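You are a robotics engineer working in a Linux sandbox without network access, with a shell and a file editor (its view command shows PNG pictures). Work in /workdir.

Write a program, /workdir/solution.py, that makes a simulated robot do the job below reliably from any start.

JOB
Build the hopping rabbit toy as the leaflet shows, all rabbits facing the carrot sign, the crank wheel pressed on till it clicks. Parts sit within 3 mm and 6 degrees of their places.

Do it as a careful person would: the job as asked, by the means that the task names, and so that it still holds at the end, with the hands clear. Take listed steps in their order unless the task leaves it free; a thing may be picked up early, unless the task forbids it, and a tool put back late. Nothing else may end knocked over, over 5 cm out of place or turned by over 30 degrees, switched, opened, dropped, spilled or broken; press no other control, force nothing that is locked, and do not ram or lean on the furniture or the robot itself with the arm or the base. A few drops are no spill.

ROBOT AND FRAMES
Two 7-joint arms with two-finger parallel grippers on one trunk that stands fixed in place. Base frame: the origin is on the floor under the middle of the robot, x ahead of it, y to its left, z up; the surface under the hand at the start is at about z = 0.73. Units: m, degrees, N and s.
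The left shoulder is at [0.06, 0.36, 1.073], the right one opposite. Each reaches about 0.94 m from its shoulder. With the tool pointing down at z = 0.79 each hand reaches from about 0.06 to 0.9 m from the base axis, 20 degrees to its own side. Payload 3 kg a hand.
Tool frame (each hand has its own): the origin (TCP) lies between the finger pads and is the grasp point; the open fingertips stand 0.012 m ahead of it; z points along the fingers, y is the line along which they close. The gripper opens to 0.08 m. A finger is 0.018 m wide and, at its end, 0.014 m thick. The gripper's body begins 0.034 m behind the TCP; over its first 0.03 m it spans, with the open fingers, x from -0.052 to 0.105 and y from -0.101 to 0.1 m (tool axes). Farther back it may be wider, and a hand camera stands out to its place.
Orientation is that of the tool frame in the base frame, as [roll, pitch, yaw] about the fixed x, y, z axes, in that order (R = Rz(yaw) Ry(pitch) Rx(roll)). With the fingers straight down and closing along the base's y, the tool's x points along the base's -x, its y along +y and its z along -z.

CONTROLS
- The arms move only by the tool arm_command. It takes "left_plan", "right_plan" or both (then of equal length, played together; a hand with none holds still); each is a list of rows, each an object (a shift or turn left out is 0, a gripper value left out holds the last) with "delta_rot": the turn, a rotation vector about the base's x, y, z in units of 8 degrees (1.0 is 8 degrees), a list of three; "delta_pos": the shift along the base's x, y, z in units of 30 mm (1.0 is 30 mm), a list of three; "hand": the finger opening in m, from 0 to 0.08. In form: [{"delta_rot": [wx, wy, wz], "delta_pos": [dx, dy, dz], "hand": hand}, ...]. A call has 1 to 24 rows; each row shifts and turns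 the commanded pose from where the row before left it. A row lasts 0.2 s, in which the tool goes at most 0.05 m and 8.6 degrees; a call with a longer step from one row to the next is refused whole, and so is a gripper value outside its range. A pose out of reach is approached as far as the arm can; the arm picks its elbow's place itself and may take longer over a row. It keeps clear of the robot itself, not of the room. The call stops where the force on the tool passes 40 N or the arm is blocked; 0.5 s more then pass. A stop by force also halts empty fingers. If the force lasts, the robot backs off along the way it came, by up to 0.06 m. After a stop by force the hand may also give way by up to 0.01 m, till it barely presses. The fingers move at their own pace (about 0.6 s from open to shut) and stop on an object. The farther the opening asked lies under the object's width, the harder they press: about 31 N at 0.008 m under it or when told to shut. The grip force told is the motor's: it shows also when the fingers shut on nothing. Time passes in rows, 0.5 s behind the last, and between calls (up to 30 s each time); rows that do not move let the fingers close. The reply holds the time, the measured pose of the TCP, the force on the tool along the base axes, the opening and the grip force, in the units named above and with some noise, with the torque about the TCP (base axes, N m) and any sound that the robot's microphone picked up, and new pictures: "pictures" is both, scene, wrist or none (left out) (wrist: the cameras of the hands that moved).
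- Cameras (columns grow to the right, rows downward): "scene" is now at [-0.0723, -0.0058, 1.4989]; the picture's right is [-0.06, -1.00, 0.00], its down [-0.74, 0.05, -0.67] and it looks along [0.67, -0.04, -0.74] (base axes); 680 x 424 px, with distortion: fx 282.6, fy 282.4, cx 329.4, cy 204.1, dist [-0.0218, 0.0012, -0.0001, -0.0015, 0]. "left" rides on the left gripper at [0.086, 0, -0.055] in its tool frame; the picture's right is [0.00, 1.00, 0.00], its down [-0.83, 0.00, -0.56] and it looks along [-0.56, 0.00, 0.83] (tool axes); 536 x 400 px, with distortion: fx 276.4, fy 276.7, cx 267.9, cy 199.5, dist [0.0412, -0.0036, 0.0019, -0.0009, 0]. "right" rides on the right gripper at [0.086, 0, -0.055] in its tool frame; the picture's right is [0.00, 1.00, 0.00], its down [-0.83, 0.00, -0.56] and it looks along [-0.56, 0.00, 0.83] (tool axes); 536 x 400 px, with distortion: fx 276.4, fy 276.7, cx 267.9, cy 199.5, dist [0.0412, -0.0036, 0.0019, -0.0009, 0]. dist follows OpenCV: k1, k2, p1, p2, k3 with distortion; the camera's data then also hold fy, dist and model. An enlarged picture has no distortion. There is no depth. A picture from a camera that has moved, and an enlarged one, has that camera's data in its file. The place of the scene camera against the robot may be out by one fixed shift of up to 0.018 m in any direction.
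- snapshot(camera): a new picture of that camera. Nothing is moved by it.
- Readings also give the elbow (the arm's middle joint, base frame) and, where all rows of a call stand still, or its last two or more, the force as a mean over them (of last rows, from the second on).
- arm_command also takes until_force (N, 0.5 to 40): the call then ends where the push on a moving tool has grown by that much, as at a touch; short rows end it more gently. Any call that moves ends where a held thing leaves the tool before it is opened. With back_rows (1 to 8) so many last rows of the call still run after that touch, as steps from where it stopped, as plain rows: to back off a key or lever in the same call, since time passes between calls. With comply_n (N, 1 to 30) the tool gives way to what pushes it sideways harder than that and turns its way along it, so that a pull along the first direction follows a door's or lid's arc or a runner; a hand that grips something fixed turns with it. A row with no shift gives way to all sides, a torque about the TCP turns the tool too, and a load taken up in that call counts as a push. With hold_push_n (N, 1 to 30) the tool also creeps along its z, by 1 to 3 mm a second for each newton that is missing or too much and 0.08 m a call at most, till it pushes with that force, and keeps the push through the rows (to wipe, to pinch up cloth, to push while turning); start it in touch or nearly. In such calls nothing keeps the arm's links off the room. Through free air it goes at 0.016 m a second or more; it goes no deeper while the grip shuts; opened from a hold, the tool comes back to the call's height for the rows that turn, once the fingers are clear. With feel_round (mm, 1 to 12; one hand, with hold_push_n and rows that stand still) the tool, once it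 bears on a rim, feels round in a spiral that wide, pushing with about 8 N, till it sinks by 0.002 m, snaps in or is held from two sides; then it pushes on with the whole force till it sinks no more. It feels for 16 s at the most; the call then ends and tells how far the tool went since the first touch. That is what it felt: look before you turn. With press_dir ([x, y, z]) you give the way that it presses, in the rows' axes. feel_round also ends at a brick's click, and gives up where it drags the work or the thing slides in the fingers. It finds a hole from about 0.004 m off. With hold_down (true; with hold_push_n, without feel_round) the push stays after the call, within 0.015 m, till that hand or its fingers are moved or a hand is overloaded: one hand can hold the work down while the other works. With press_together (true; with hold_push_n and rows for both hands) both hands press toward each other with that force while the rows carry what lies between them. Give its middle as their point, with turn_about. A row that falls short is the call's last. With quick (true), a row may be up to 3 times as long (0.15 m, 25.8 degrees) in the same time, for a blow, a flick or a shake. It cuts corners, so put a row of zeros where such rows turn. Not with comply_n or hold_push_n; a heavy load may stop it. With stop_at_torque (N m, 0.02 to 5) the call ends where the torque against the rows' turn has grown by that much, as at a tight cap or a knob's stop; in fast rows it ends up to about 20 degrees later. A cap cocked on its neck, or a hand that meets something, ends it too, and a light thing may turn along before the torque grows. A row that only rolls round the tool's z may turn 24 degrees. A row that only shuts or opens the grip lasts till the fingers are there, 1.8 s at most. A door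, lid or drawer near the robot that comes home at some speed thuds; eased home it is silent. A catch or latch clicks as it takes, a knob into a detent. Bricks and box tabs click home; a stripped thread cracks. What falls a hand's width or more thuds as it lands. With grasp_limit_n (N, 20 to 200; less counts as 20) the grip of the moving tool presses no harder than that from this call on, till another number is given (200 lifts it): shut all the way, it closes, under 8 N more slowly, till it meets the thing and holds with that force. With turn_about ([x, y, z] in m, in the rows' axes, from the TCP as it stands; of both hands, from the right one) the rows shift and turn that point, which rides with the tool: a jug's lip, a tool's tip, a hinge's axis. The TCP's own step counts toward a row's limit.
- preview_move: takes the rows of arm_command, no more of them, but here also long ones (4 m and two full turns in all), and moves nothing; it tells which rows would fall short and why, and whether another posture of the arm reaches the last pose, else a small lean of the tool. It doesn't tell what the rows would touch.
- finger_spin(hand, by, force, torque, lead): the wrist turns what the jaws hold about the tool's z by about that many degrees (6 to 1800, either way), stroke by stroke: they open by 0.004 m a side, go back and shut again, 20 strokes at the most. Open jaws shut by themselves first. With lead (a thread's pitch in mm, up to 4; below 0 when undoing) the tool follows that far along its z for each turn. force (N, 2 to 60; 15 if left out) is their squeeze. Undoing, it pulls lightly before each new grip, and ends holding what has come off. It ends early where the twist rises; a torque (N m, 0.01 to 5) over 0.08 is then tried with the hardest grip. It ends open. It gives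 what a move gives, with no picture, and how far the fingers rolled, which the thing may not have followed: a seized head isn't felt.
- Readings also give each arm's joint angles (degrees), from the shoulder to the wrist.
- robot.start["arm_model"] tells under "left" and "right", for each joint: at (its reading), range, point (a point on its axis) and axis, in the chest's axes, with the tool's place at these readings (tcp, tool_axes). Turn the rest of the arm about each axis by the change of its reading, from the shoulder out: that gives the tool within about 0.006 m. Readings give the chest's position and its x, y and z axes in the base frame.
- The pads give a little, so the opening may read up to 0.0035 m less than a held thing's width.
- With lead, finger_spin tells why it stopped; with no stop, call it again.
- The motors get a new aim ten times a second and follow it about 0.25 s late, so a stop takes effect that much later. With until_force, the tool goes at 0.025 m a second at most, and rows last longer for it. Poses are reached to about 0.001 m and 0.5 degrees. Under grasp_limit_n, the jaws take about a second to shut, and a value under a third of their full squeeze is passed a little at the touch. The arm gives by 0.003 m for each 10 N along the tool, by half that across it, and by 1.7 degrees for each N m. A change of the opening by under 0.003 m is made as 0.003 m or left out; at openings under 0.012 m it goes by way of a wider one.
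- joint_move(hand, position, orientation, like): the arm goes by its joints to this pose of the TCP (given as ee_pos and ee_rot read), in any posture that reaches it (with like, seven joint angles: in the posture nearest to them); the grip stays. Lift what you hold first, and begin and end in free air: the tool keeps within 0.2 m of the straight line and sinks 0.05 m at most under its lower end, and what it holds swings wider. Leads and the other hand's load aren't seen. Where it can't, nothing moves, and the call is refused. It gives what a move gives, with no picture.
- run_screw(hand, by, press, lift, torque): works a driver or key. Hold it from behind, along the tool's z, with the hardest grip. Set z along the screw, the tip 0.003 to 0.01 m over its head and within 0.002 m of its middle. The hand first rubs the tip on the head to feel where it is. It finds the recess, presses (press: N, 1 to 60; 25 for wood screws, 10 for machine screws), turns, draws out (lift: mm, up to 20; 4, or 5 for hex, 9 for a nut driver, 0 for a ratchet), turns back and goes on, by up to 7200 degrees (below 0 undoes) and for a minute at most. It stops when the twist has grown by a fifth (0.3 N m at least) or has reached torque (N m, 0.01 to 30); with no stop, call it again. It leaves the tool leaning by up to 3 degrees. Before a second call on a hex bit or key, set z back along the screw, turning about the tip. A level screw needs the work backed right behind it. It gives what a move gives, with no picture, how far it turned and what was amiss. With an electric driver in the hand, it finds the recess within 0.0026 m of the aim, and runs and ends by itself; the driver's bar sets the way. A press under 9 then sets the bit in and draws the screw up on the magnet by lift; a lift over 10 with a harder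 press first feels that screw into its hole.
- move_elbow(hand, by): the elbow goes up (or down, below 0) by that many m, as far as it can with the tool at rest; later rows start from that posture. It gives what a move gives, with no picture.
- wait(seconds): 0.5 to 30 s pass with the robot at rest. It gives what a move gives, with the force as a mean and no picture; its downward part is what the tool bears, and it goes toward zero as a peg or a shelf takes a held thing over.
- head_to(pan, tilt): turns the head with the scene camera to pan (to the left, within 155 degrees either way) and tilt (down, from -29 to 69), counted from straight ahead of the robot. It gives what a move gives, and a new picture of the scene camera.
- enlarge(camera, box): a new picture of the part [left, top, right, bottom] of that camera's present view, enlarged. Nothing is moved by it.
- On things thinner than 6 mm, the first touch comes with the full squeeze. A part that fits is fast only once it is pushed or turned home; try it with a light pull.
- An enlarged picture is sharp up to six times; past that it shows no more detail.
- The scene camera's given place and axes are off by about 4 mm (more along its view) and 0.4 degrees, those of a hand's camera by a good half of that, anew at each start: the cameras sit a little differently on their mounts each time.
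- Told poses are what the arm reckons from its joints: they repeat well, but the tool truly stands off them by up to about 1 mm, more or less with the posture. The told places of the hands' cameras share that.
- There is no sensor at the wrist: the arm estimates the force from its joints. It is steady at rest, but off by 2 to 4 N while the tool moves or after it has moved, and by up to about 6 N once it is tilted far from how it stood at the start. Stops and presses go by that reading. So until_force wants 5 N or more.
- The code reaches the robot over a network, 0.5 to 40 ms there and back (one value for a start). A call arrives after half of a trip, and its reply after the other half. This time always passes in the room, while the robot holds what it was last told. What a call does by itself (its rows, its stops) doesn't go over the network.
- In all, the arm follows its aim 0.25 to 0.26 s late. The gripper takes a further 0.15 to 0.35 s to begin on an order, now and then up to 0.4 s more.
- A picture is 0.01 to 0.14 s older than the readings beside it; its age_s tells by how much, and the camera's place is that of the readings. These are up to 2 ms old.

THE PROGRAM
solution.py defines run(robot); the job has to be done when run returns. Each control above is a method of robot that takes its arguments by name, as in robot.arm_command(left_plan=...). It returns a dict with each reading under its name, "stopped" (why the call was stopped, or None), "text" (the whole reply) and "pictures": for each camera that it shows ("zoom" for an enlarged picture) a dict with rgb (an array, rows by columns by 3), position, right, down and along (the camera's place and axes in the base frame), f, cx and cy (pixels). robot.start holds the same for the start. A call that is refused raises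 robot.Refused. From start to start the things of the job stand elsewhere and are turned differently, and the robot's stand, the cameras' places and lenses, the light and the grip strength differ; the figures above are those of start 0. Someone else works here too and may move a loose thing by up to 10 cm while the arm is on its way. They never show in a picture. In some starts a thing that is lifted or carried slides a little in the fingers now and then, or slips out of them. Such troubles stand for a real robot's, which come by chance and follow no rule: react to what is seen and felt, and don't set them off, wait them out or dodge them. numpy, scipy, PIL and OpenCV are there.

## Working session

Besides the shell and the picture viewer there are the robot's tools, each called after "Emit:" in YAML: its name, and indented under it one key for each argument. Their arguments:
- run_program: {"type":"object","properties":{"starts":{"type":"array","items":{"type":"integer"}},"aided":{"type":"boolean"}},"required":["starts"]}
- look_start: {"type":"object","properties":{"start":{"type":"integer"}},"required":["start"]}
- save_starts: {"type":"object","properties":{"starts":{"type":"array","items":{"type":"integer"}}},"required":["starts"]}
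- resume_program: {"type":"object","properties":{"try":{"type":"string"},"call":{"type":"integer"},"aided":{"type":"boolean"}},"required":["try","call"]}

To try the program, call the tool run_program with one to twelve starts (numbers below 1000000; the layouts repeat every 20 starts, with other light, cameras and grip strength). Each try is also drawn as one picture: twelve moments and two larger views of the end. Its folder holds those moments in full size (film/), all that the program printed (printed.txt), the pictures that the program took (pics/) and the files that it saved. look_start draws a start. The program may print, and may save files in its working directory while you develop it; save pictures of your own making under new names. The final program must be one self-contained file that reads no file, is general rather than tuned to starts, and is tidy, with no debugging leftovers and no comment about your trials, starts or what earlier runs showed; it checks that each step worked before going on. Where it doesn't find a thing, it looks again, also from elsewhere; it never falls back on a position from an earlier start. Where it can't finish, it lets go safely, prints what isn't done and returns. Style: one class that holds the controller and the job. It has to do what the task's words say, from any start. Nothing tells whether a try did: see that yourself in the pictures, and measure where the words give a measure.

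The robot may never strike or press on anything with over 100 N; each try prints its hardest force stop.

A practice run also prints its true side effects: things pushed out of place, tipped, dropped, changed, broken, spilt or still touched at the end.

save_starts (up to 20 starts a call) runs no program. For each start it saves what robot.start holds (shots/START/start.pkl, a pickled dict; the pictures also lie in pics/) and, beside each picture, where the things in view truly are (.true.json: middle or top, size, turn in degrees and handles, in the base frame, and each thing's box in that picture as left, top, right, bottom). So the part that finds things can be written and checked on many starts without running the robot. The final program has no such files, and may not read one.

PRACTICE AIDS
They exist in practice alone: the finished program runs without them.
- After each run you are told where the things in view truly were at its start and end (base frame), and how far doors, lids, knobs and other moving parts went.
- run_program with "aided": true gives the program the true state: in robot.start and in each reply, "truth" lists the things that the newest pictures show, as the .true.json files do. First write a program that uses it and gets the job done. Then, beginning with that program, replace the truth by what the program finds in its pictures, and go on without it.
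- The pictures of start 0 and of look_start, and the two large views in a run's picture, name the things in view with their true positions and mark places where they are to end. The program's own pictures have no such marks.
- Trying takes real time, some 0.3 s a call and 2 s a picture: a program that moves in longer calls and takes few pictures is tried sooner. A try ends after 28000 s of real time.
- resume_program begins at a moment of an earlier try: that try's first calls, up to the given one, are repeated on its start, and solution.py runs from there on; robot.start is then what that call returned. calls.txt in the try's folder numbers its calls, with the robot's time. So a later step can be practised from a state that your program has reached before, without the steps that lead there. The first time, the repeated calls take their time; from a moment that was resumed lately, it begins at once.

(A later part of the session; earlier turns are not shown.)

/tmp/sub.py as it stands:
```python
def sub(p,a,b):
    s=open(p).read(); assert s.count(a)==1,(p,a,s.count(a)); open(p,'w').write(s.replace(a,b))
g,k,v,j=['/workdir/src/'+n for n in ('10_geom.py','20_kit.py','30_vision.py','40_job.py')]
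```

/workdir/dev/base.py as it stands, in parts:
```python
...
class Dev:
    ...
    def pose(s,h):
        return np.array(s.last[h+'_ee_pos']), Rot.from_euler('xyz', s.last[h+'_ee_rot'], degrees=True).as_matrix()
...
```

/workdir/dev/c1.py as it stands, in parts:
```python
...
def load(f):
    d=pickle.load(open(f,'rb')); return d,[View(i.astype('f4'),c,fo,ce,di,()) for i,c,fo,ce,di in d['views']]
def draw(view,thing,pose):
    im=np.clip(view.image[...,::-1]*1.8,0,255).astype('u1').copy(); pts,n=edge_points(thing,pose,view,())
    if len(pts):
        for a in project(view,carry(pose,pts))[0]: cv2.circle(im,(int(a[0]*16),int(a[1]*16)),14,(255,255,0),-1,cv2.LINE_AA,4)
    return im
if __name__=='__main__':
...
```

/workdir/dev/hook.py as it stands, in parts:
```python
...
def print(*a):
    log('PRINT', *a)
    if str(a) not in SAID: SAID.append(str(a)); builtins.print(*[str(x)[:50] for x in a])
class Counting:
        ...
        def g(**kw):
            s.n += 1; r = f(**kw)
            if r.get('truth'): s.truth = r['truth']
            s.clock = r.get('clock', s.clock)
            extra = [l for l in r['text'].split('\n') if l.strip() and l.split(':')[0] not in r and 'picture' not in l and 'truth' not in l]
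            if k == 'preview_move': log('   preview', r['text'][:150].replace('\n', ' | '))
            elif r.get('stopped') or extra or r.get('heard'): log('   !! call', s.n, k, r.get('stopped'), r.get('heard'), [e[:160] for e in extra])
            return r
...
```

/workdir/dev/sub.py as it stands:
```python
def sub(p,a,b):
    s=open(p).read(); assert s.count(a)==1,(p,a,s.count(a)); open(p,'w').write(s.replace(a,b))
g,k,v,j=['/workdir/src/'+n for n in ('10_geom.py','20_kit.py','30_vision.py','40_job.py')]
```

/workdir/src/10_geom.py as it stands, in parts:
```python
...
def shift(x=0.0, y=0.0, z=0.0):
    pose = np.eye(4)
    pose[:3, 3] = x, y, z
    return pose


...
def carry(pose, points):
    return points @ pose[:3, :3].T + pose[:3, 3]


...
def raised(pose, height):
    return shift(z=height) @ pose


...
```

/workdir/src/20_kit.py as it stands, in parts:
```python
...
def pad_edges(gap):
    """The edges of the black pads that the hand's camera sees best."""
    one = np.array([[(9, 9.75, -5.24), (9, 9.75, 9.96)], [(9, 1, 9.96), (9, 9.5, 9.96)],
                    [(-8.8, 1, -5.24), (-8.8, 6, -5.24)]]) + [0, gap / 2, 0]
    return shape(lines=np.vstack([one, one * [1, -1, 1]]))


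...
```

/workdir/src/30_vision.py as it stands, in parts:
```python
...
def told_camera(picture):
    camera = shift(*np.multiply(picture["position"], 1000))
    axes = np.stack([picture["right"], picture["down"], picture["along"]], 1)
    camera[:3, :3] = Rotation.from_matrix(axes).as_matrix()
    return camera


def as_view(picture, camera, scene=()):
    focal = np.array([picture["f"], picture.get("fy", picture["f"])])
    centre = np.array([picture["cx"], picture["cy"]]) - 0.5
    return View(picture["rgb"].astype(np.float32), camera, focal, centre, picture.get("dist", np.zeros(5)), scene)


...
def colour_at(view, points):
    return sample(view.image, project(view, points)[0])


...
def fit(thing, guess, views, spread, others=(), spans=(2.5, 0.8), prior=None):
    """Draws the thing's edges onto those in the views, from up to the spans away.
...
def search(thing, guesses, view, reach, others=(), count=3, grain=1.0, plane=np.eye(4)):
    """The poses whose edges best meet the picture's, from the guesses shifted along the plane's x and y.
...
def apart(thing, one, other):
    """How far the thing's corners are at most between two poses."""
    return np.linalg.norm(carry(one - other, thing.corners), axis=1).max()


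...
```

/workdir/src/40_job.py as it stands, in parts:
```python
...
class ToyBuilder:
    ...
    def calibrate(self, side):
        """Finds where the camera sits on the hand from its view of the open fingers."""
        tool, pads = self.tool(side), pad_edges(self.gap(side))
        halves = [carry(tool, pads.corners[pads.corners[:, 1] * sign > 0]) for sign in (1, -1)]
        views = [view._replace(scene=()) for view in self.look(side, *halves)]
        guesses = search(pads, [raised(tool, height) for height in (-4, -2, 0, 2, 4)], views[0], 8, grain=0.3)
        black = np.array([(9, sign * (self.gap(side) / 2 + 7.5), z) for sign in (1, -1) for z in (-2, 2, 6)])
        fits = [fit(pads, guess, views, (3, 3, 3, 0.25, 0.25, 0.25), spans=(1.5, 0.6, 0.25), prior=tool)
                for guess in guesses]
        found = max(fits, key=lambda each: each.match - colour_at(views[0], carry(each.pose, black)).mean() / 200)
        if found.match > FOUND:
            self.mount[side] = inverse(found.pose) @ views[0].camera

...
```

View /workdir/pics/t.png

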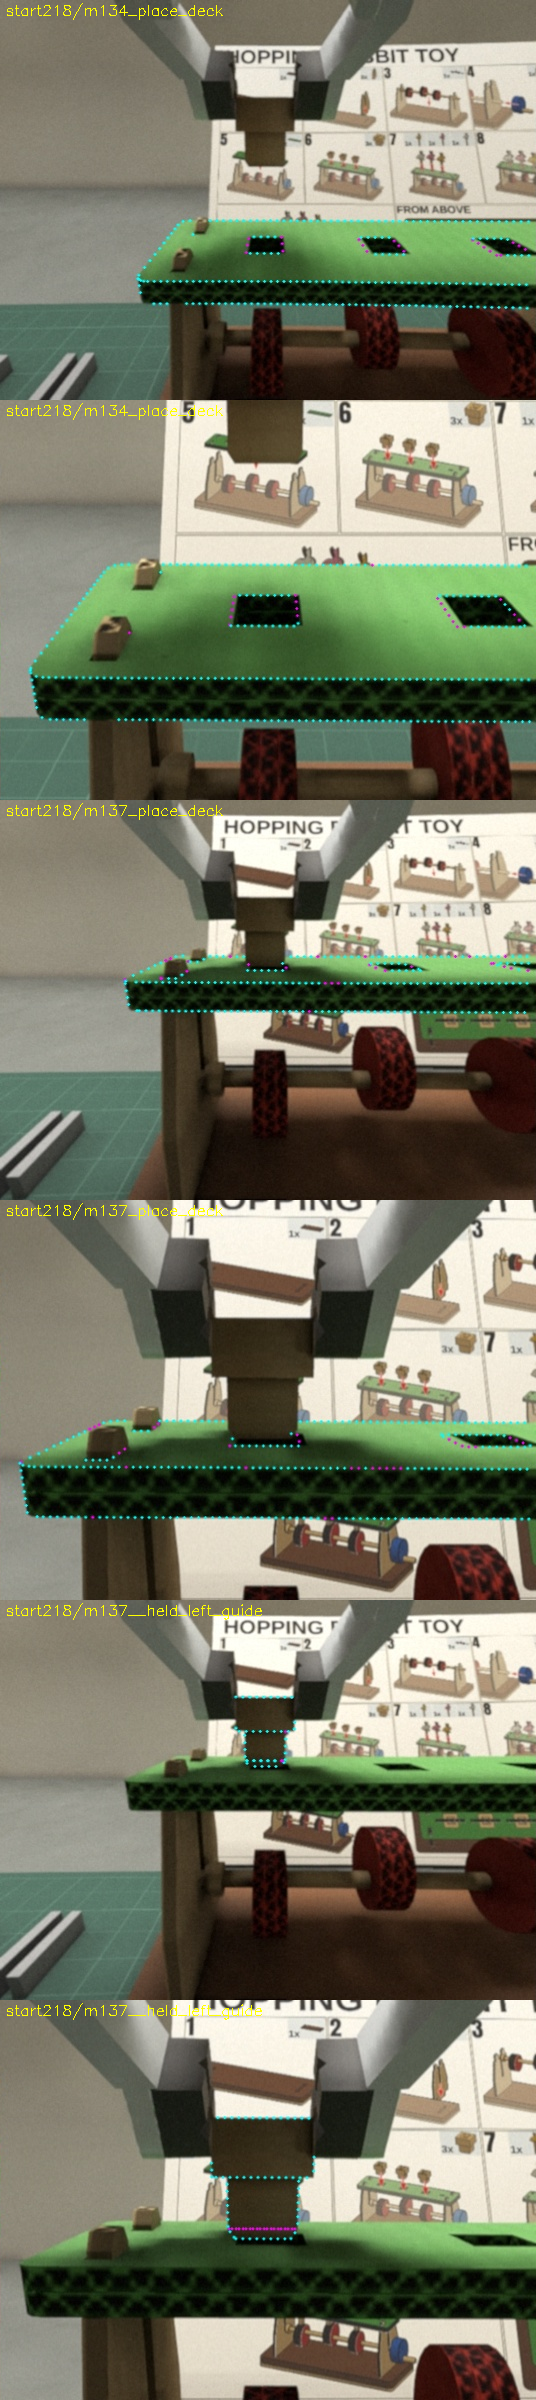

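```bash
cd /workdir && sed -i 's/    return im$/    return cv2.resize(im,(536,400))/' dev/c1.py && python dev/c1.py 051_start204
```

```text
left [-3.03 -2.88  0.95  0.05 -0.02  0.06] 0.84 40.519096
left [-3.04 -2.88  0.95  0.06 -0.02  0.06] 0.85 40.512043
left [ 0.7  -5.14 -1.05  0.12 -0.04 -0.08] 0.72 89.60726
right [-0.77 -3.15 -3.12  0.09  0.01 -0.04] 0.56 58.055447
right [-4.71 -5.81 -0.05  0.11  0.02 -0.03] 0.74 53.33626
right [-1.18  2.51 -2.83  0.18 -0.05 -0.1 ] 0.52 56.500164
```

View /workdir/pics/t.png

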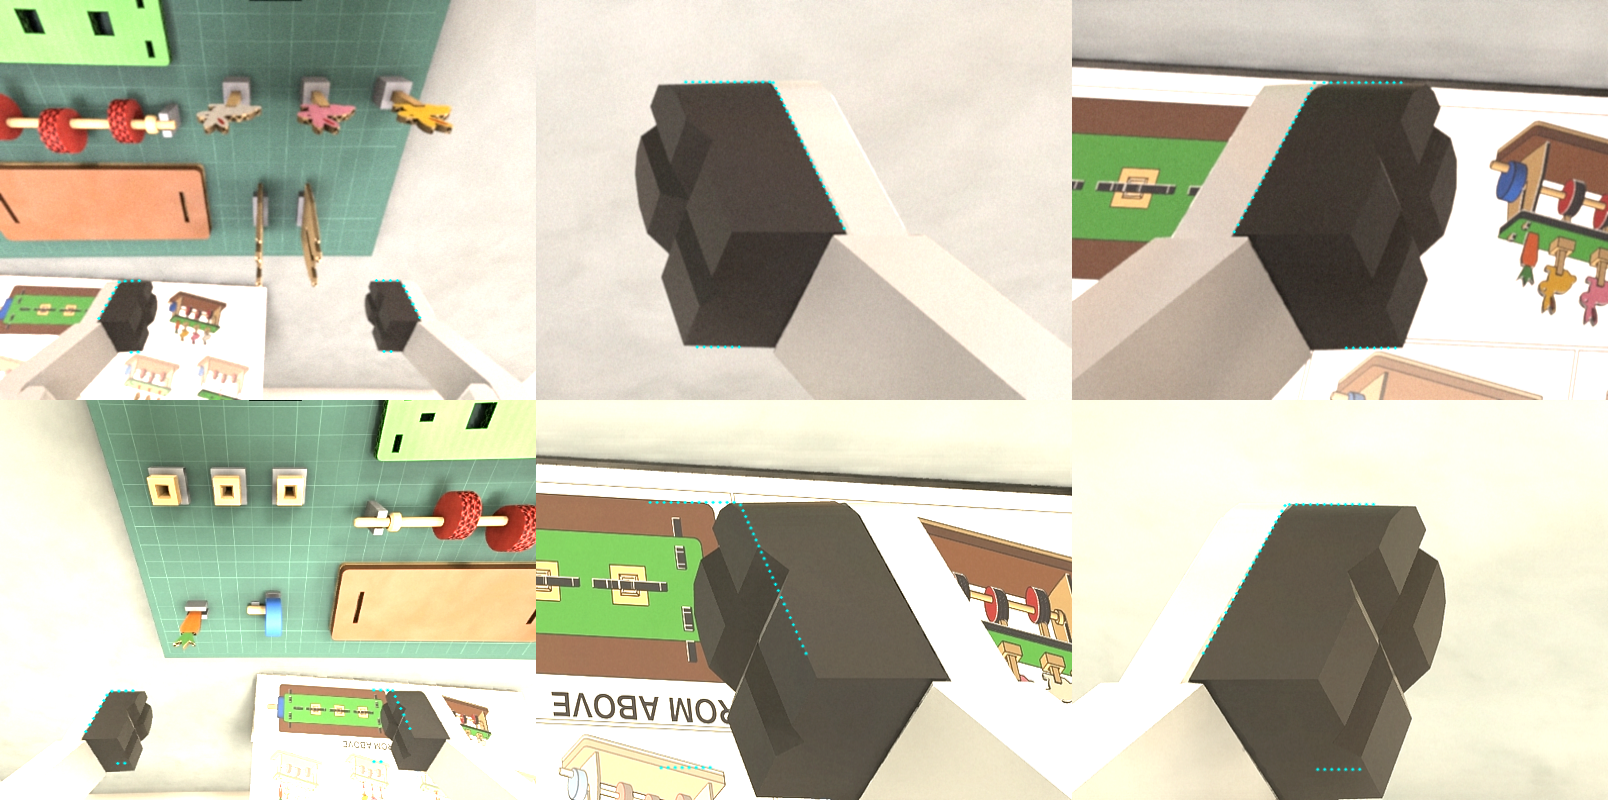

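Emit:
save_starts:
  starts: [1000,1001,1002,1003,1004,1005,1006,1007,1008,1009,1010,1011,1012,1013,1014,1015,1016,1017,1018,1019]

```text
shots/1000: start.pkl, pics/000_scene.true.json, pics/000_right.true.json, pics/000_left.true.json
shots/1001: start.pkl, pics/000_scene.true.json, pics/000_right.true.json, pics/000_left.true.json
shots/1002: start.pkl, pics/000_scene.true.json, pics/000_right.true.json, pics/000_left.true.json
shots/1003: start.pkl, pics/000_scene.true.json, pics/000_right.true.json, pics/000_left.true.json
shots/1004: start.pkl, pics/000_scene.true.json, pics/000_right.true.json, pics/000_left.true.json
shots/1005: start.pkl, pics/000_scene.true.json, pics/000_right.true.json, pics/000_left.true.json
shots/1006: start.pkl, pics/000_scene.true.json, pics/000_right.true.json, pics/000_left.true.json
shots/1007: start.pkl, pics/000_scene.true.json, pics/000_right.true.json, pics/000_left.true.json
shots/1008: start.pkl, pics/000_scene.true.json, pics/000_right.true.json, pics/000_left.true.json
shots/1009: start.pkl, pics/000_scene.true.json, pics/000_right.true.json, pics/000_left.true.json
shots/1010: start.pkl, pics/000_scene.true.json, pics/000_right.true.json, pics/000_left.true.json
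shots/1011: start.pkl, pics/000_scene.true.json, pics/000_right.true.json, pics/000_left.true.json
shots/1012: start.pkl, pics/000_scene.true.json, pics/000_right.true.json, pics/000_left.true.json
shots/1013: start.pkl, pics/000_scene.true.json, pics/000_right.true.json, pics/000_left.true.json
shots/1014: start.pkl, pics/000_scene.true.json, pics/000_right.true.json, pics/000_left.true.json
shots/1015: start.pkl, pics/000_scene.true.json, pics/000_right.true.json, pics/000_left.true.json
shots/1016: start.pkl, pics/000_scene.true.json, pics/000_right.true.json, pics/000_left.true.json
shots/1017: start.pkl, pics/000_scene.true.json, pics/000_right.true.json, pics/000_left.true.json
shots/1018: start.pkl, pics/000_scene.true.json, pics/000_right.true.json, pics/000_left.true.json
shots/1019: start.pkl, pics/000_scene.true.json, pics/000_right.true.json, pics/000_left.true.json
```

```bash
cd /workdir; ls shots | tr '\n' ' '; ls runs/*/v003.pkl | wc -l; df -h . | tail -1
```

```text
0 1 10 1000 1001 1002 1003 1004 1005 1006 1007 1008 1009 1010 1011 1012 1013 1014 1015 1016 1017 1018 1019 11 12 13 14 15 16 17 18 19 2 3 4 5 6 7 8 9 80
/dev/vda        252G   23G   59G  28% /
```

```bash
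cd /workdir && cat > dev/c2.py <<'E'
# calibration over many starts
import sys; sys.argv=sys.argv[:1]+['x']+sys.argv[1:]; __name__='lib'; exec(open('/workdir/dev/c1.py').read())
def tool_of(now,side):
    p=shift(*np.multiply(now[side+'_ee_pos'],1000)); p[:3,:3]=Rotation.from_euler('xyz',now[side+'_ee_rot'],degrees=True).as_matrix(); return p
def cases(kind):
    if 'r' in kind:
        seen=set()
        for r in sorted(glob.glob('runs/0[2-9]*_start*'),reverse=True):
            n=r.split('start')[1]
            if n in seen: continue
            try: x=[load(r+'/v%03d.pkl'%k) for k in (1,3)]
            except Exception: continue
            if all(len(v)==3 and d['gap']>79 and not d['at'] for d,v in x):
                seen.add(n)
                for d,v in x: yield n+d['side'][0],v,d['tool'],d['gap']
    if 's' in kind:
        for f in sorted(glob.glob('shots/*/start.pkl')):
            s=pickle.load(open(f,'rb'))
            for side in ('left','right'):
                P=s['pictures'][side]; yield 's'+f.split('/')[1]+side[0],[as_view(P,told_camera(P))],tool_of(s,side),s[side+'_finger_gap']*1000
def new(views,tool,gap):
    pads=pad_edges(gap); camera=views[0].camera
    guesses=[shift(*way*camera[:3,2])@tool for way in range(-16,17,2)]
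    guesses=search(pads,guesses,views[0],10,count=6,grain=0.3,plane=camera)
    black=np.array([(9,sign*(gap/2+7.5),z) for sign in (1,-1) for z in (-2,2,6)])
    fits=[fit(pads,g,views,(4,4,4,.25,.25,.25),spans=(1.5,.6,.25),prior=tool) for g in guesses]
    return [(f,colour_at(views[0],carry(f.pose,black)).mean()) for f in fits]
if 1:
  ims=[]
  for name,views,tool,gap in cases(sys.argv[2]):
    t=time.time(); fits=new(views,tool,gap); pads=pad_edges(gap)
    sc=[f.match-b/200 for f,b in fits]; i=int(np.argmax(sc)); f,b=fits[i]
    rival=max([s for s,(g,_) in zip(sc,fits) if apart(pads,g.pose,f.pose)>1.5],default=-1)
    o=(f.pose[:3,3]-tool[:3,3])@views[0].camera[:3,:3]
    print('%-7s'%name,o.round(1),'rank',i,'m %.2f b %.0f margin %.2f'%(f.match,b,sc[i]-rival),'%.1fs'%(time.time()-t),'  <<<<' if sc[i]-rival<0.1 or f.match<.75 or i else '')
E
timeout 560 python dev/c2.py r > /tmp/c2r.txt; cat /tmp/c2r.txt | sed 's/  */ /g' | paste - - | cut -c1-200
```

```text
204l [-2.9 2. 2.5] rank 5 m 0.86 b 41 margin 0.39 0.4s <<<<	204r [-0.4 0.8 -7. ] rank 0 m 0.92 b 58 margin 0.30 0.4s 
201l [ 1.3 -0.1 2.8] rank 0 m 0.89 b 38 margin 0.38 0.5s 	201r [-2. -1.5 2.6] rank 4 m 0.87 b 42 margin 0.41 0.4s <<<<
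218l [0.6 2.2 3.4] rank 0 m 0.86 b 30 margin 0.27 0.5s 	218r [-1.4 1. -1.6] rank 5 m 0.90 b 30 margin 0.34 0.6s <<<<
213l [-1.3 3.5 -0.3] rank 0 m 0.90 b 37 margin 0.36 0.5s 	213r [-0.2 1.2 1.3] rank 0 m 0.93 b 38 margin 0.40 0.5s 
211l [0.3 1.4 0.5] rank 0 m 0.92 b 43 margin 0.43 0.5s 	211r [-0.5 -0. -4. ] rank 3 m 0.84 b 48 margin 0.39 0.5s <<<<
203l [-1.9 2.6 1.8] rank 5 m 0.92 b 31 margin 0.29 0.5s <<<<	203r [ 0.5 1.7 -3.4] rank 0 m 0.90 b 32 margin 0.29 0.3s 
206l [-0.2 1.6 -2.9] rank 1 m 0.90 b 39 margin 0.39 0.3s <<<<	206r [-1.5 0.9 -3.8] rank 1 m 0.87 b 39 margin 0.39 0.3s <<<<
200l [-2.2 0.4 1.5] rank 3 m 0.92 b 41 margin 0.36 0.4s <<<<	200r [-0.7 1.6 -0.1] rank 0 m 0.91 b 34 margin 0.39 0.4s 
5l [-1.8 2.2 3.9] rank 2 m 0.83 b 40 margin 0.29 0.4s <<<<	5r [-1.3 -2.4 -1.4] rank 1 m 0.90 b 44 margin 0.40 0.4s <<<<
4l [-1.9 1.1 0.2] rank 5 m 0.89 b 41 margin 0.27 0.3s <<<<	4r [-1.4 -3.2 2.2] rank 4 m 0.84 b 37 margin 0.48 0.3s <<<<
2l [-0.3 2.1 -3. ] rank 0 m 0.94 b 33 margin 0.34 0.3s 	2r [ 0.9 2.2 -2.2] rank 2 m 0.94 b 33 margin 0.31 0.3s <<<<
13l [ 4.1 3.2 -2.4] rank 0 m 0.94 b 38 margin 0.26 0.4s 	13r [-2.4 -1. 4.7] rank 0 m 0.90 b 35 margin 0.40 0.4s 
1l [ 0. -1.4 3.8] rank 5 m 0.90 b 38 margin 0.33 0.4s <<<<	1r [-1.8 -1. 3. ] rank 0 m 0.85 b 43 margin 0.40 0.4s 
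0l [ 0.6 3.5 -0.7] rank 1 m 0.93 b 39 margin 0.32 0.4s <<<<	0r [0.9 1.4 0.5] rank 0 m 0.93 b 44 margin 0.47 0.4s 
52l [-2.2 -0.1 2. ] rank 0 m 0.92 b 41 margin 0.37 0.4s 	52r [-2.1 1.7 1.6] rank 3 m 0.94 b 42 margin 0.44 0.4s <<<<
51l [ 1.6 1.9 -3.2] rank 0 m 0.95 b 42 margin 0.37 0.4s 	51r [-0.3 -0.3 -1.9] rank 0 m 0.90 b 45 margin 0.45 0.4s 
46l [-0.9 4.6 3.5] rank 5 m 0.94 b 38 margin 0.37 0.4s <<<<	46r [-0.7 -0.5 3.7] rank 3 m 0.85 b 30 margin 0.36 0.4s <<<<
45l [-3.2 0.8 -0.3] rank 0 m 0.92 b 39 margin 0.44 0.4s 	45r [ 0.5 -3.4 -1.4] rank 3 m 0.85 b 33 margin 0.36 0.4s <<<<
44l [ 0.3 -0.3 3.9] rank 0 m 0.83 b 36 margin 0.28 0.4s 	44r [1.9 1.2 3.2] rank 0 m 0.91 b 35 margin 0.44 0.4s 
43l [-1. 1.4 2.3] rank 0 m 0.90 b 30 margin 0.25 0.4s 	43r [ 1.4 -2.1 2.3] rank 0 m 0.91 b 42 margin 0.39 0.4s 
41l [-1.1 -1.1 -3. ] rank 3 m 0.90 b 35 margin 0.39 0.4s <<<<	41r [-2.5 -1.9 -1.2] rank 4 m 0.89 b 35 margin 0.35 0.4s <<<<
22l [-3.2 -0.9 -1.5] rank 2 m 0.83 b 40 margin 1.63 0.4s <<<<	22r [-1.2 0.6 1.8] rank 0 m 0.92 b 36 margin 0.49 0.4s 
3l [ 2. 0.8 -4.8] rank 0 m 0.91 b 46 margin 0.41 0.4s 	3r [ 2.3 -1.3 3.4] rank 0 m 0.88 b 48 margin 0.39 0.4s 
12l [ 0.7 1.6 -2. ] rank 0 m 0.91 b 45 margin 0.36 0.4s 	12r [-0.3 3.8 7.2] rank 0 m 0.91 b 54 margin 0.48 0.4s 
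11l [-1.5 1.1 2.5] rank 4 m 0.90 b 32 margin 0.34 0.4s <<<<	11r [-1.6 3. 2.1] rank 5 m 0.94 b 38 margin 0.45 0.4s <<<<
30l [-1.1 0.4 -0. ] rank 0 m 0.91 b 39 margin 0.32 0.4s 	30r [-2.6 2.3 1.9] rank 2 m 0.92 b 43 margin 0.39 0.4s <<<<
27l [-2. 2.8 1.1] rank 5 m 0.91 b 31 margin 0.28 0.4s <<<<	27r [-0.1 -0. -0.5] rank 0 m 0.93 b 35 margin 0.37 0.4s 
15l [ 2. 1. -1.] rank 0 m 0.90 b 34 margin 0.44 0.4s 	15r [1.4 0.5 4.5] rank 0 m 0.90 b 34 margin 0.37 0.4s 
29l [-0.4 1.9 0.5] rank 0 m 0.91 b 34 margin 0.38 0.4s 	29r [ 1. -1.9 -1.9] rank 0 m 0.90 b 44 margin 0.40 0.4s 
28l [ 1.6 0.7 -0.3] rank 4 m 0.90 b 32 margin 0.36 0.4s <<<<	28r [1.8 2.2 3.7] rank 1 m 0.92 b 42 margin 0.45 0.4s <<<<
26l [-0.9 1.4 0.9] rank 4 m 0.90 b 38 margin 0.38 0.4s <<<<	26r [-0.4 1.1 0.6] rank 1 m 0.93 b 37 margin 0.36 0.4s <<<<
24l [ 1.8 2. -2.8] rank 0 m 0.92 b 30 margin 0.29 0.4s 	24r [-0.3 -0.3 -0.6] rank 3 m 0.89 b 43 margin 0.39 0.4s <<<<
23l [-1.8 0.1 1.7] rank 0 m 0.89 b 37 margin 0.40 0.4s 	23r [ 1.1 -2. 4.7] rank 5 m 0.85 b 34 margin 0.32 0.4s <<<<
21l [ 0.7 0.5 -3.1] rank 4 m 0.90 b 31 margin 0.37 0.4s <<<<	21r [-0.1 -1. 3.4] rank 0 m 0.89 b 35 margin 0.35 0.5s 
20l [ 0.8 -1.9 3.4] rank 0 m 0.87 b 36 margin 0.38 0.4s 	20r [ 2.6 2.8 -1.7] rank 5 m 0.89 b 37 margin 0.30 0.4s <<<<
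18l [-1.4 2.6 1.8] rank 0 m 0.88 b 34 margin 0.42 0.4s 	18r [-0.7 -0.9 -2.2] rank 0 m 0.93 b 44 margin 0.51 0.4s 
17l [ 2.4 -1.7 -2. ] rank 0 m 0.90 b 29 margin 0.32 0.4s 	17r [-2.1 -0.3 4.4] rank 4 m 0.92 b 27 margin 0.33 0.4s <<<<
9l [-0.3 1.4 -1.5] rank 4 m 0.87 b 31 margin 0.25 0.4s <<<<	9r [-2. -0.2 2.4] rank 0 m 0.87 b 33 margin 0.38 0.4s 
8l [-0.3 1. -2. ] rank 0 m 0.91 b 34 margin 0.31 0.4s 	8r [-0.1 0. 1.8] rank 0 m 0.93 b 39 margin 0.39 0.4s 
7l [-1.1 -1.7 -4.6] rank 0 m 0.90 b 31 margin 0.28 0.4s 	7r [-1.9 2.7 1.9] rank 0 m 0.92 b 44 margin 0.48 0.4s 
6l [1.3 0.1 5.6] rank 0 m 0.91 b 37 margin 0.35 0.4s 	6r [-0.2 1.1 6. ] rank 4 m 0.91 b 34 margin 0.29 0.4s <<<<
16l [ 2.9 1.3 -2.8] rank 0 m 0.92 b 38 margin 0.38 0.4s 	16r [-1.9 1.8 -1.9] rank 2 m 0.94 b 42 margin 0.43 0.4s <<<<
14l [ 0.4 0. -0.7] rank 3 m 0.89 b 33 margin 0.34 0.4s <<<<	14r [-0.6 -0.6 -2.3] rank 0 m 0.93 b 34 margin 0.37 0.4s 
10l [ 0.7 -0.9 2.2] rank 0 m 0.92 b 41 margin 0.38 0.3s 	10r [-1. 1.1 6.2] rank 5 m 0.93 b 39 margin 0.49 0.4s <<<<
19l [-1.4 0.5 -3.2] rank 1 m 0.84 b 34 margin 0.23 0.4s <<<<	19r [-0.1 -0.9 1.9] rank 2 m 0.92 b 40 margin 0.40 0.4s <<<<
```

```bash
cd /workdir && cat > /tmp/ed.py <<'E'
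exec(open('dev/sub.py').read())
sub(j,'''        guesses = search(pads, [raised(tool, height) for height in (-4, -2, 0, 2, 4)], views[0], 8, grain=0.3)
''','''        guesses = [shift(*way * views[0].camera[:3, 2]) @ tool for way in range(-16, 17, 2)]
        guesses = search(pads, guesses, views[0], 10, count=8, grain=0.3, plane=views[0].camera)
''')
sub(j,'fit(pads, guess, views, (3, 3, 3, 0.25, 0.25, 0.25)','fit(pads, guess, views, (4, 4, 4, 0.25, 0.25, 0.25)')
E
python /tmp/ed.py; timeout 300 python dev/c2.py s | sed 's/  */ /g' | awk '{m=$0; sub(/ *<<<</,"",m); split(m,a,"margin "); split(a[2],b," "); if (b[1]<0.2) print m; n++} END{print n}'; dev/lg 051_start201 170 | grep -E 'FAULT |RESULT|PLAN|PUSH|PRINT|CONFIRM|SIGHT|!!|== |PECK' | awk '/middle guide/{p=1} p'
```

```text
s1000r [ 0.3 -1.6 1.2] rank 0 m 0.70 b 95 margin 0.13 0.3s
s1002l [-3.7 -1.2 0.2] rank 2 m 0.67 b 81 margin 0.07 0.3s
s1003l [-3.9 0.8 -0.1] rank 2 m 0.73 b 83 margin 0.05 0.3s
s1005r [ 2.8 -0.4 1.5] rank 2 m 0.77 b 70 margin 0.03 0.4s
s1015l [-3.4 -1. 1.1] rank 2 m 0.76 b 84 margin 0.12 0.3s
s13l [ 4.1 3.2 -2. ] rank 5 m 0.65 b 41 margin 0.14 0.4s
s6l [ 3.5 -1. 0.9] rank 4 m 0.72 b 85 margin 0.02 0.3s
80
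== middle guide call 205 t 237
 PLAN middle guide right w 22 tcp [0. 0. 27.7] lean/yaw 0 0 -> 0 0 to deck [0. 12. -4.] 1.0s
FAULT ('middle guide', 'way') ('drop', 0.63) 7 13
 !! call 214 arm_command None thud []
PRINT the middle guide slipped out of the fingers; trying again
== RECOVER middle guide 1 call 214
 SIGHT v058 middle guide right 9.2s [2. -109. -0.] [208. 20. 34.] [208. 44. 34.]
 CONFIRM v066 middle guide 13.4s match 0.74 [-4.59 -114.16 0.62 0.15 -0.63 -179.85] true [-1.8 -0. 0.8]
 PLAN middle guide right w 22 tcp [-1.6 0. 29.9] lean/yaw 25 0 -> 25 -0 to deck [0. 12. -4.] 0.3s
 PECK middle guide True
RESULT middle guide ok dropped 71s
== right guide call 260 t 308
 PLAN right guide right w 22 tcp [0. 0. 27.7] lean/yaw 0 -0 -> 0 -0 to deck [0. -42. -4.] 0.8s
 PECK right guide True
RESULT right guide ok 27s
== yellow rabbit call 284 t 335
 PLAN yellow rabbit left w 5 tcp [-0. -1. 88.1] lean/yaw 15 -90 -> 15 -90 to right guide [0. 0. -16.] 0.3s
FAULT ('yellow rabbit', 'lift') ('drop', (-15.0, -2.0, 13.0), (-7.0, 2.0, -3.0))
PRINT the yellow rabbit has slid in the fingers; trying again
== RECOVER yellow rabbit 1 call 303
 PECK yellow rabbit True
RESULT yellow rabbit ok dropped 56s
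== pink rabbit call 334 t 391
 PLAN pink rabbit left w 5 tcp [-0. -1. 88.1] lean/yaw 15 -90 -> 15 -90 to middle guide [0. 0. -16.] 0.2s
FAULT ('pink rabbit', 'way') ('drop', 0.76) 8 12
PRINT the pink rabbit slipped out of the fingers; trying again
== RECOVER pink rabbit 1 call 344
 SIGHT v094 pink rabbit left 7.8s [-9. 87. -0.] [81. 114. 109.] [32. 50. 102.]
 CONFIRM v101 pink rabbit 14.4s match 0.59 [-26.54 21.06 3.95 -76.87 -64.04 -77.56] true [4.2 0.8 -0.2]
== white rabbit call 364 t 432
 PLAN white rabbit left w 5 tcp [-0. -1. 88.1] lean/yaw 15 -90 -> 15 -90 to left guide [0. 0. -26.] 0.3s
FAULT ('white rabbit', 'lift') ('drop', (-2.0, -16.0, 18.0), (1.0, -7.0, 3.0))
PRINT the white rabbit slipped out of the fingers; trying again
== RECOVER white rabbit 1 call 376
 SIGHT v105 white rabbit left 8.3s [-55. 194. -0.] [84. 114. 105.] [32. 48. 102.]
 CONFIRM v112 white rabbit 14.9s match 0.53 [-70.52 123.85 31.8 -91.49 0.02 -0.52] true [-0.7 0. -1.6]
 PLAN white rabbit left w 5 tcp [0. -15. 85.] lean/yaw 39 -91 -> 53 -0 to mat [-70. 170. 0.] 18.6s
 PECK white rabbit True
 PLAN white rabbit left w 5 tcp [-0. -1. 88.1] lean/yaw 15 -0 -> 15 -90 to left guide [0. 0. -26.] 0.2s
 PECK white rabbit True
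PRINT no hand can take the pink rabbit from where it was; trying again
== RECOVER pink rabbit 2 call 465
 SIGHT v134 pink rabbit left 9.9s [-16. 77. 4.]** [-34. 107. 34.] [32. 24. 100.] [84. 114. 106.]
 CONFIRM v142 pink rabbit 16.2s match 0.65 [-26.67 21.1 3.39 -76.95 -63.82 -77.25] true [3.5 0.7 0.2]
 !! call 493 arm_command stopped in row 24 (left hand): the force on the tool changed by as much as was asked; the commanded pose now lies on the row's line, as far along
PRINT the left arm was stopped: stopped in row 24 (left hand): the force on the tool changed by as much as was asked; the commanded pose now lies on the row's line, as fa
== RECOVER pink rabbit 3 call 494
 SIGHT v144 pink rabbit left 13.5s [-9. 99. -0.] [82. 114. 106.] [33. 49. 101.]
 CONFIRM v152 pink rabbit 17.2s match 0.63 [-42.44 30.73 3.39 -85.88 -57.2 -86.72] true [0.3 1.5 -0.4]
 PUSH pink rabbit [0. 0. 0.] 10s
PRINT no hand can take the pink rabbit from where it was; trying again
== RECOVER pink rabbit 4 call 517
 SIGHT v154 pink rabbit left 11.9s [-20. 83. 4.]** [-7. 101. -0.] [87. 114. 103.] [32. 44. 105.]
 CONFIRM v162 pink rabbit 15.1s match 0.64 [-42.94 30.81 4.14 -86.25 -56.79 -86.36] true [0.2 1.3 -0.2]
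 PUSH pink rabbit [0. 0. 0.] 12s
PRINT no hand can take the pink rabbit from where it was; trying again
== RECOVER pink rabbit 5 call 539
 SIGHT v164 pink rabbit left 11.9s [-19. 83. 4.]** [-7. 101. -0.] [85. 114. 104.] [32. 47. 105.]
 CONFIRM v172 pink rabbit 17.8s match 0.62 [-42.57 30.9 3.83 -86.07 -56.96 -86.56] true [0.6 1.7 -0.5]
 PUSH pink rabbit [0. 0. 0.] 11s
PRINT no hand can take the pink rabbit from where it was; trying again
== RECOVER pink rabbit 6 call 561
 SIGHT v174 pink rabbit left 10.5s [-19. 83. 3.]** [-7. 101. -0.] [85. 114. 103.] [32. 48. 106.]
 CONFIRM v182 pink rabbit 16.1s match 0.63 [-42.68 30.86 3.95 -86.09 -56.87 -86.5] true [0.2 1.9 -0.4]
 PUSH pink rabbit [0. 0. 0.] 14s
PRINT no hand can take the pink rabbit from where it was; trying again
== RECOVER pink rabbit 7 call 583
 SIGHT v184 pink rabbit left 10.8s [-19. 83. 3.]** [-7. 101. -0.] [86. 114. 104.] [32. 45. 105.]
 CONFIRM v192 pink rabbit 15.4s match 0.64 [-42.74 30.91 4.08 -86.13 -56.91 -86.51] true [0. 2. -0.3]
 PUSH pink rabbit [0. 0. 0.] 13s
PRINT no hand can take the pink rabbit from where it was; trying again
== RECOVER pink rabbit 8 call 605
 SIGHT v194 pink rabbit left 10.2s [-19. 83. 3.]** [-7. 101. -0.] [84. 114. 105.] [32. 38. 106.]
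 CONFIRM v202 pink rabbit 13.7s match 0.63 [-42.73 30.88 4.04 -85.97 -56.99 -86.62] true [0.4 1.5 -0.4]
 PUSH pink rabbit [0. 0. 0.] 11s
PRINT no hand can take the pink rabbit from where it was; trying again
== RECOVER pink rabbit 9 call 627
 SIGHT v204 pink rabbit left 10.6s [-18. 82. 3.]** [-7. 101. -0.] [83. 114. 107.] [31. 48. 107.]
 CONFIRM v212 pink rabbit 15.6s match 0.64 [-42.57 30.91 3.88 -85.93 -56.96 -86.6] true [0.1 2. -0.4]
 PUSH pink rabbit [0. 0. 0.] 9s
PRINT no hand can take the pink rabbit from where it was; trying again
== RECOVER pink rabbit 10 call 649
 SIGHT v214 pink rabbit left 10.1s [-20. 83. 4.]** [-7. 101. -0.] [87. 114. 103.] [31. 39. 107.]
 CONFIRM v222 pink rabbit 15.4s match 0.63 [-42.73 30.89 4.07 -86.11 -56.97 -86.59] true [0.1 1.8 -0.2]
 PUSH pink rabbit [0. 0. 0.] 10s
PRINT no hand can take the pink rabbit from where it was; trying again
RESULT pink rabbit LOST 517s
== carrot sign call 671 t 908
 PLAN carrot sign right w 5 tcp [-0. -1.8 50.2] lean/yaw 30 90 -> 30 90 to deck [0. -82. -3.] 0.2s
 PECK carrot sign True
RESULT carrot sign ok 45s
```

View /workdir/runs/051_start201/film.png

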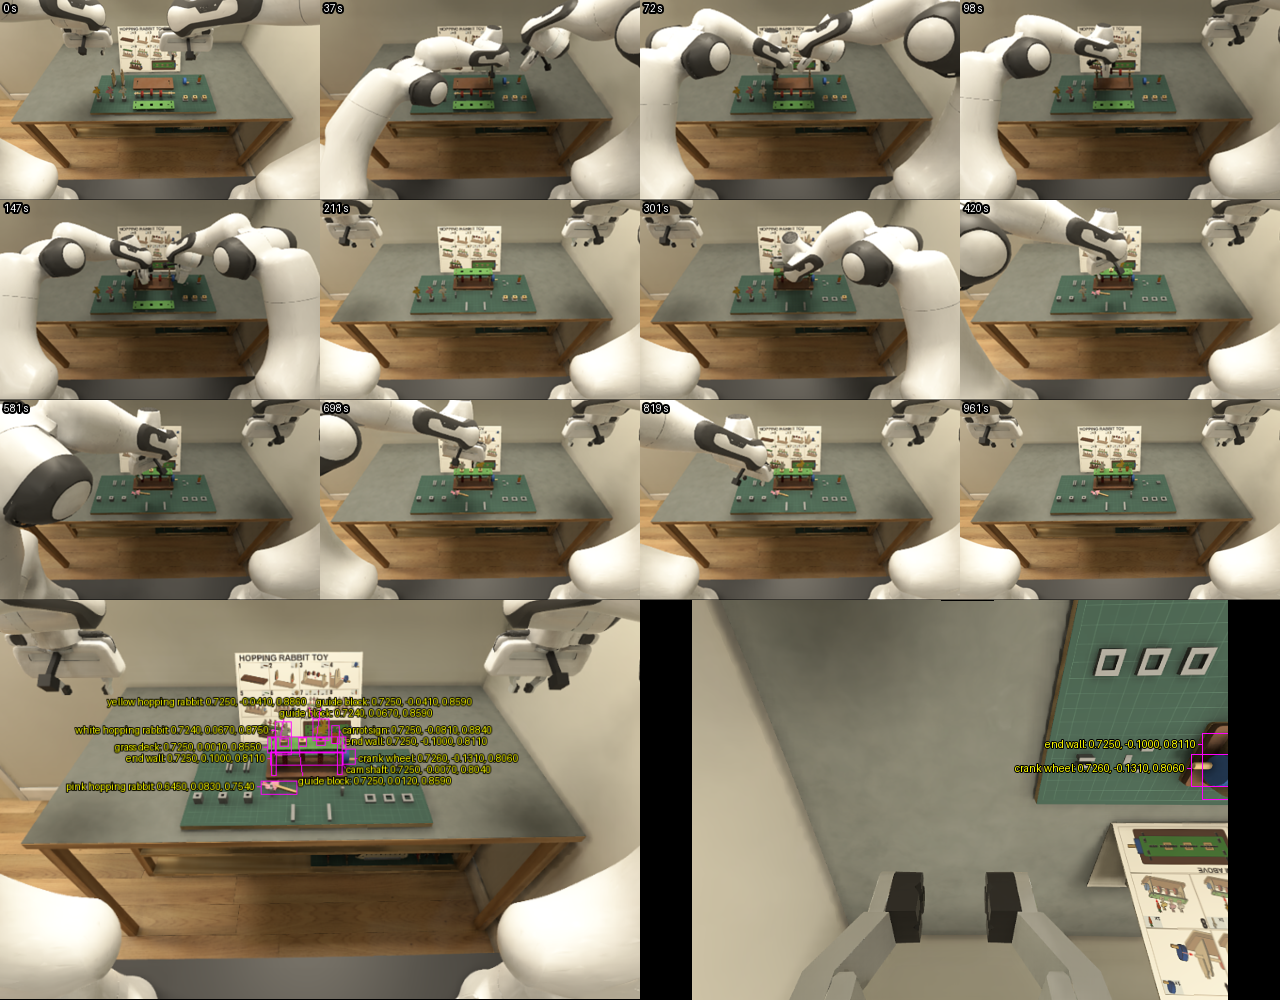

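```bash
cd /workdir && cat > dev/c3.py <<'E'
src=open('/workdir/dev/c2.py').read().split('if 1:')[0]; exec(src)
ims=[]
for name,views,tool,gap in cases('s'):
    if name not in 's1000r s1002l s1003l s1005r s1015l s13l s6l s0l'.split(): continue
    fits=new(views,tool,gap); pads=pad_edges(gap)
    for f,b in fits: print(name,((f.pose[:3,3]-tool[:3,3])@views[0].camera[:3,:3]).round(1),'%.2f %.0f'%(f.match,b),end=' | ')
    print()
    f=max(fits,key=lambda e:e[0].match-e[1]/200)[0]; ims.append(cv2.resize(draw(views[0]._replace(image=views[0].image/1.5),pads,f.pose)[250:380,30:510],None,fx=1.6,fy=1.6))
cv2.imwrite('pics/t.png',np.vstack([np.hstack(ims[i:i+2]) for i in range(0,8,2)]))
E
python dev/c3.py | sed 's/  */ /g'
```

```text
s0l [ 0.6 3.5 -0.6] 0.80 42 | s0l [ 0.6 3.5 -0.6] 0.80 42 | s0l [ 0.6 3.5 -0.6] 0.80 42 | s0l [ 0.6 3.5 -0.6] 0.80 42 | s0l [ 0.6 3.5 -0.6] 0.80 42 | s0l [ 0.6 3.5 -0.6] 0.80 42 | 
s1000r [ 0.3 -1.6 1.2] 0.70 95 | s1000r [ 0.3 -1.6 1.2] 0.70 95 | s1000r [ 5. -1.4 1.3] 0.60 101 | s1000r [ 0.3 -1.6 1.2] 0.70 95 | s1000r [ 5. -1.4 1.3] 0.60 101 | s1000r [ 0.3 -1.6 1.2] 0.70 95 | 
s1002l [ 1.1 -1.2 -0.2] 0.63 87 | s1002l [ 1.1 -1.2 -0.2] 0.63 87 | s1002l [-3.7 -1.2 0.2] 0.67 81 | s1002l [ 1.1 -1.2 -0.2] 0.63 87 | s1002l [-3.7 -1.2 0.2] 0.67 81 | s1002l [-3.7 -1.2 0.2] 0.67 81 | 
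s1003l [ 0.9 0.7 -0.4] 0.67 81 | s1003l [ 0.9 0.7 -0.4] 0.63 81 | s1003l [-3.9 0.8 -0.1] 0.73 83 | s1003l [-3.9 0.8 -0.1] 0.73 83 | s1003l [ 0.9 0.7 -0.4] 0.63 81 | s1003l [-3.9 0.8 -0.1] 0.73 83 | 
s1005r [-1.7 -0.4 1.4] 0.73 69 | s1005r [-1.7 -0.4 1.4] 0.73 69 | s1005r [ 2.8 -0.4 1.5] 0.77 70 | s1005r [-1.7 -0.4 1.4] 0.73 69 | s1005r [-1.7 -0.4 1.4] 0.73 69 | s1005r [ 2.8 -0.4 1.5] 0.77 70 | 
s1015l [ 1.4 -1. 0.5] 0.67 89 | s1015l [ 1.4 -1. 0.5] 0.67 89 | s1015l [-3.4 -1. 1.1] 0.76 84 | s1015l [ 1.4 -1.2 0.8] 0.66 89 | s1015l [-3.4 -1. 1.1] 0.76 84 | s1015l [ 1.4 -1. 0.5] 0.67 89 | 
s13l [ 4.2 1.8 -0.2] 0.50 40 | s13l [ 4.2 3.1 -2.1] 0.65 41 | s13l [ 1.8 -0.6 -3. ] 0.55 103 | s13l [ 4.2 3.1 -2.1] 0.65 41 | s13l [ 4.2 3.1 -2.1] 0.65 41 | s13l [ 4.1 3.2 -2. ] 0.65 41 | 
s6l [-0.9 -0.9 0.8] 0.69 83 | s6l [-0.9 -0.9 0.8] 0.69 83 | s6l [-0.9 -0.9 0.8] 0.69 83 | s6l [-0.9 -0.9 0.8] 0.69 83 | s6l [ 3.5 -1. 0.9] 0.72 85 | s6l [-0.9 -0.9 0.8] 0.69 83 | 
```

View /workdir/pics/t.png

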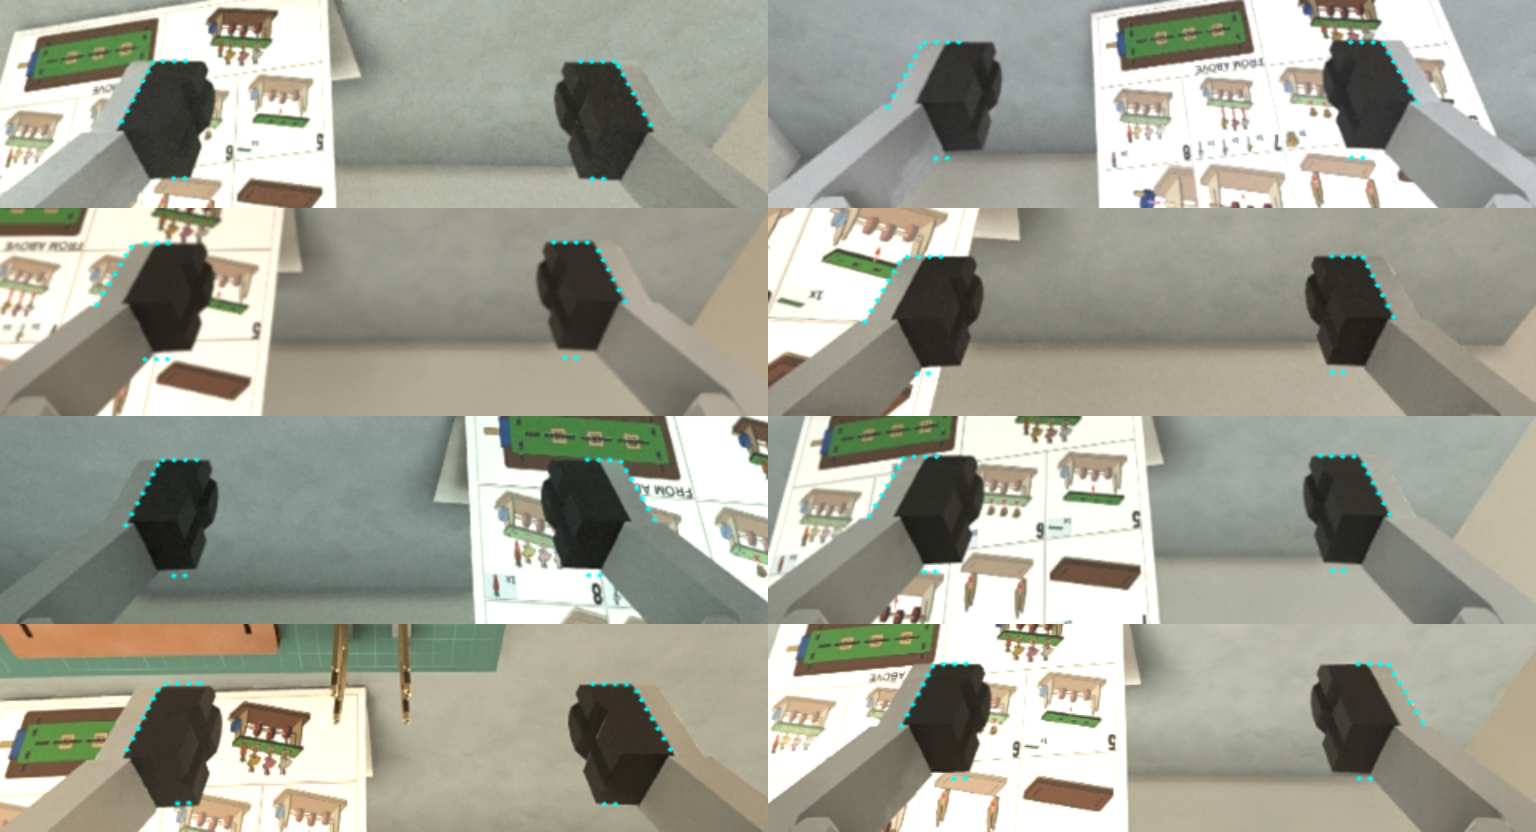

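```bash
cd /workdir && cat > dev/c3.py <<'E'
src=open('/workdir/dev/c2.py').read().split('if 1:')[0]; exec(src)
from collections import Counter
ranks=Counter()
for name,views,tool,gap in cases('rs'):
    pads=pad_edges(gap); camera=views[0].camera
    guesses=search(pads,[shift(*way*camera[:3,2])@tool for way in range(-16,17,2)],views[0],10,count=8,grain=0.3,plane=camera)
    black=np.array([(9,sign*(gap/2+7.5),z) for sign in (1,-1) for z in (-2,2,6)])
    b=[colour_at(views[0],carry(g,black)).mean() for g in guesses]
    ranks[int(np.argmax(np.array(b)<min(b)+8))]+=1
    if b[0]>min(b)+8 or min(b)>56: print(name,[(tuple(((g[:3,3]-tool[:3,3])@camera[:3,:3]).round().astype(int).tolist()),int(x)) for g,x in zip(guesses,b)])
print(ranks)
E
python dev/c3.py | sed 's/  */ /g'
```

```text
Counter({0: 170})
```

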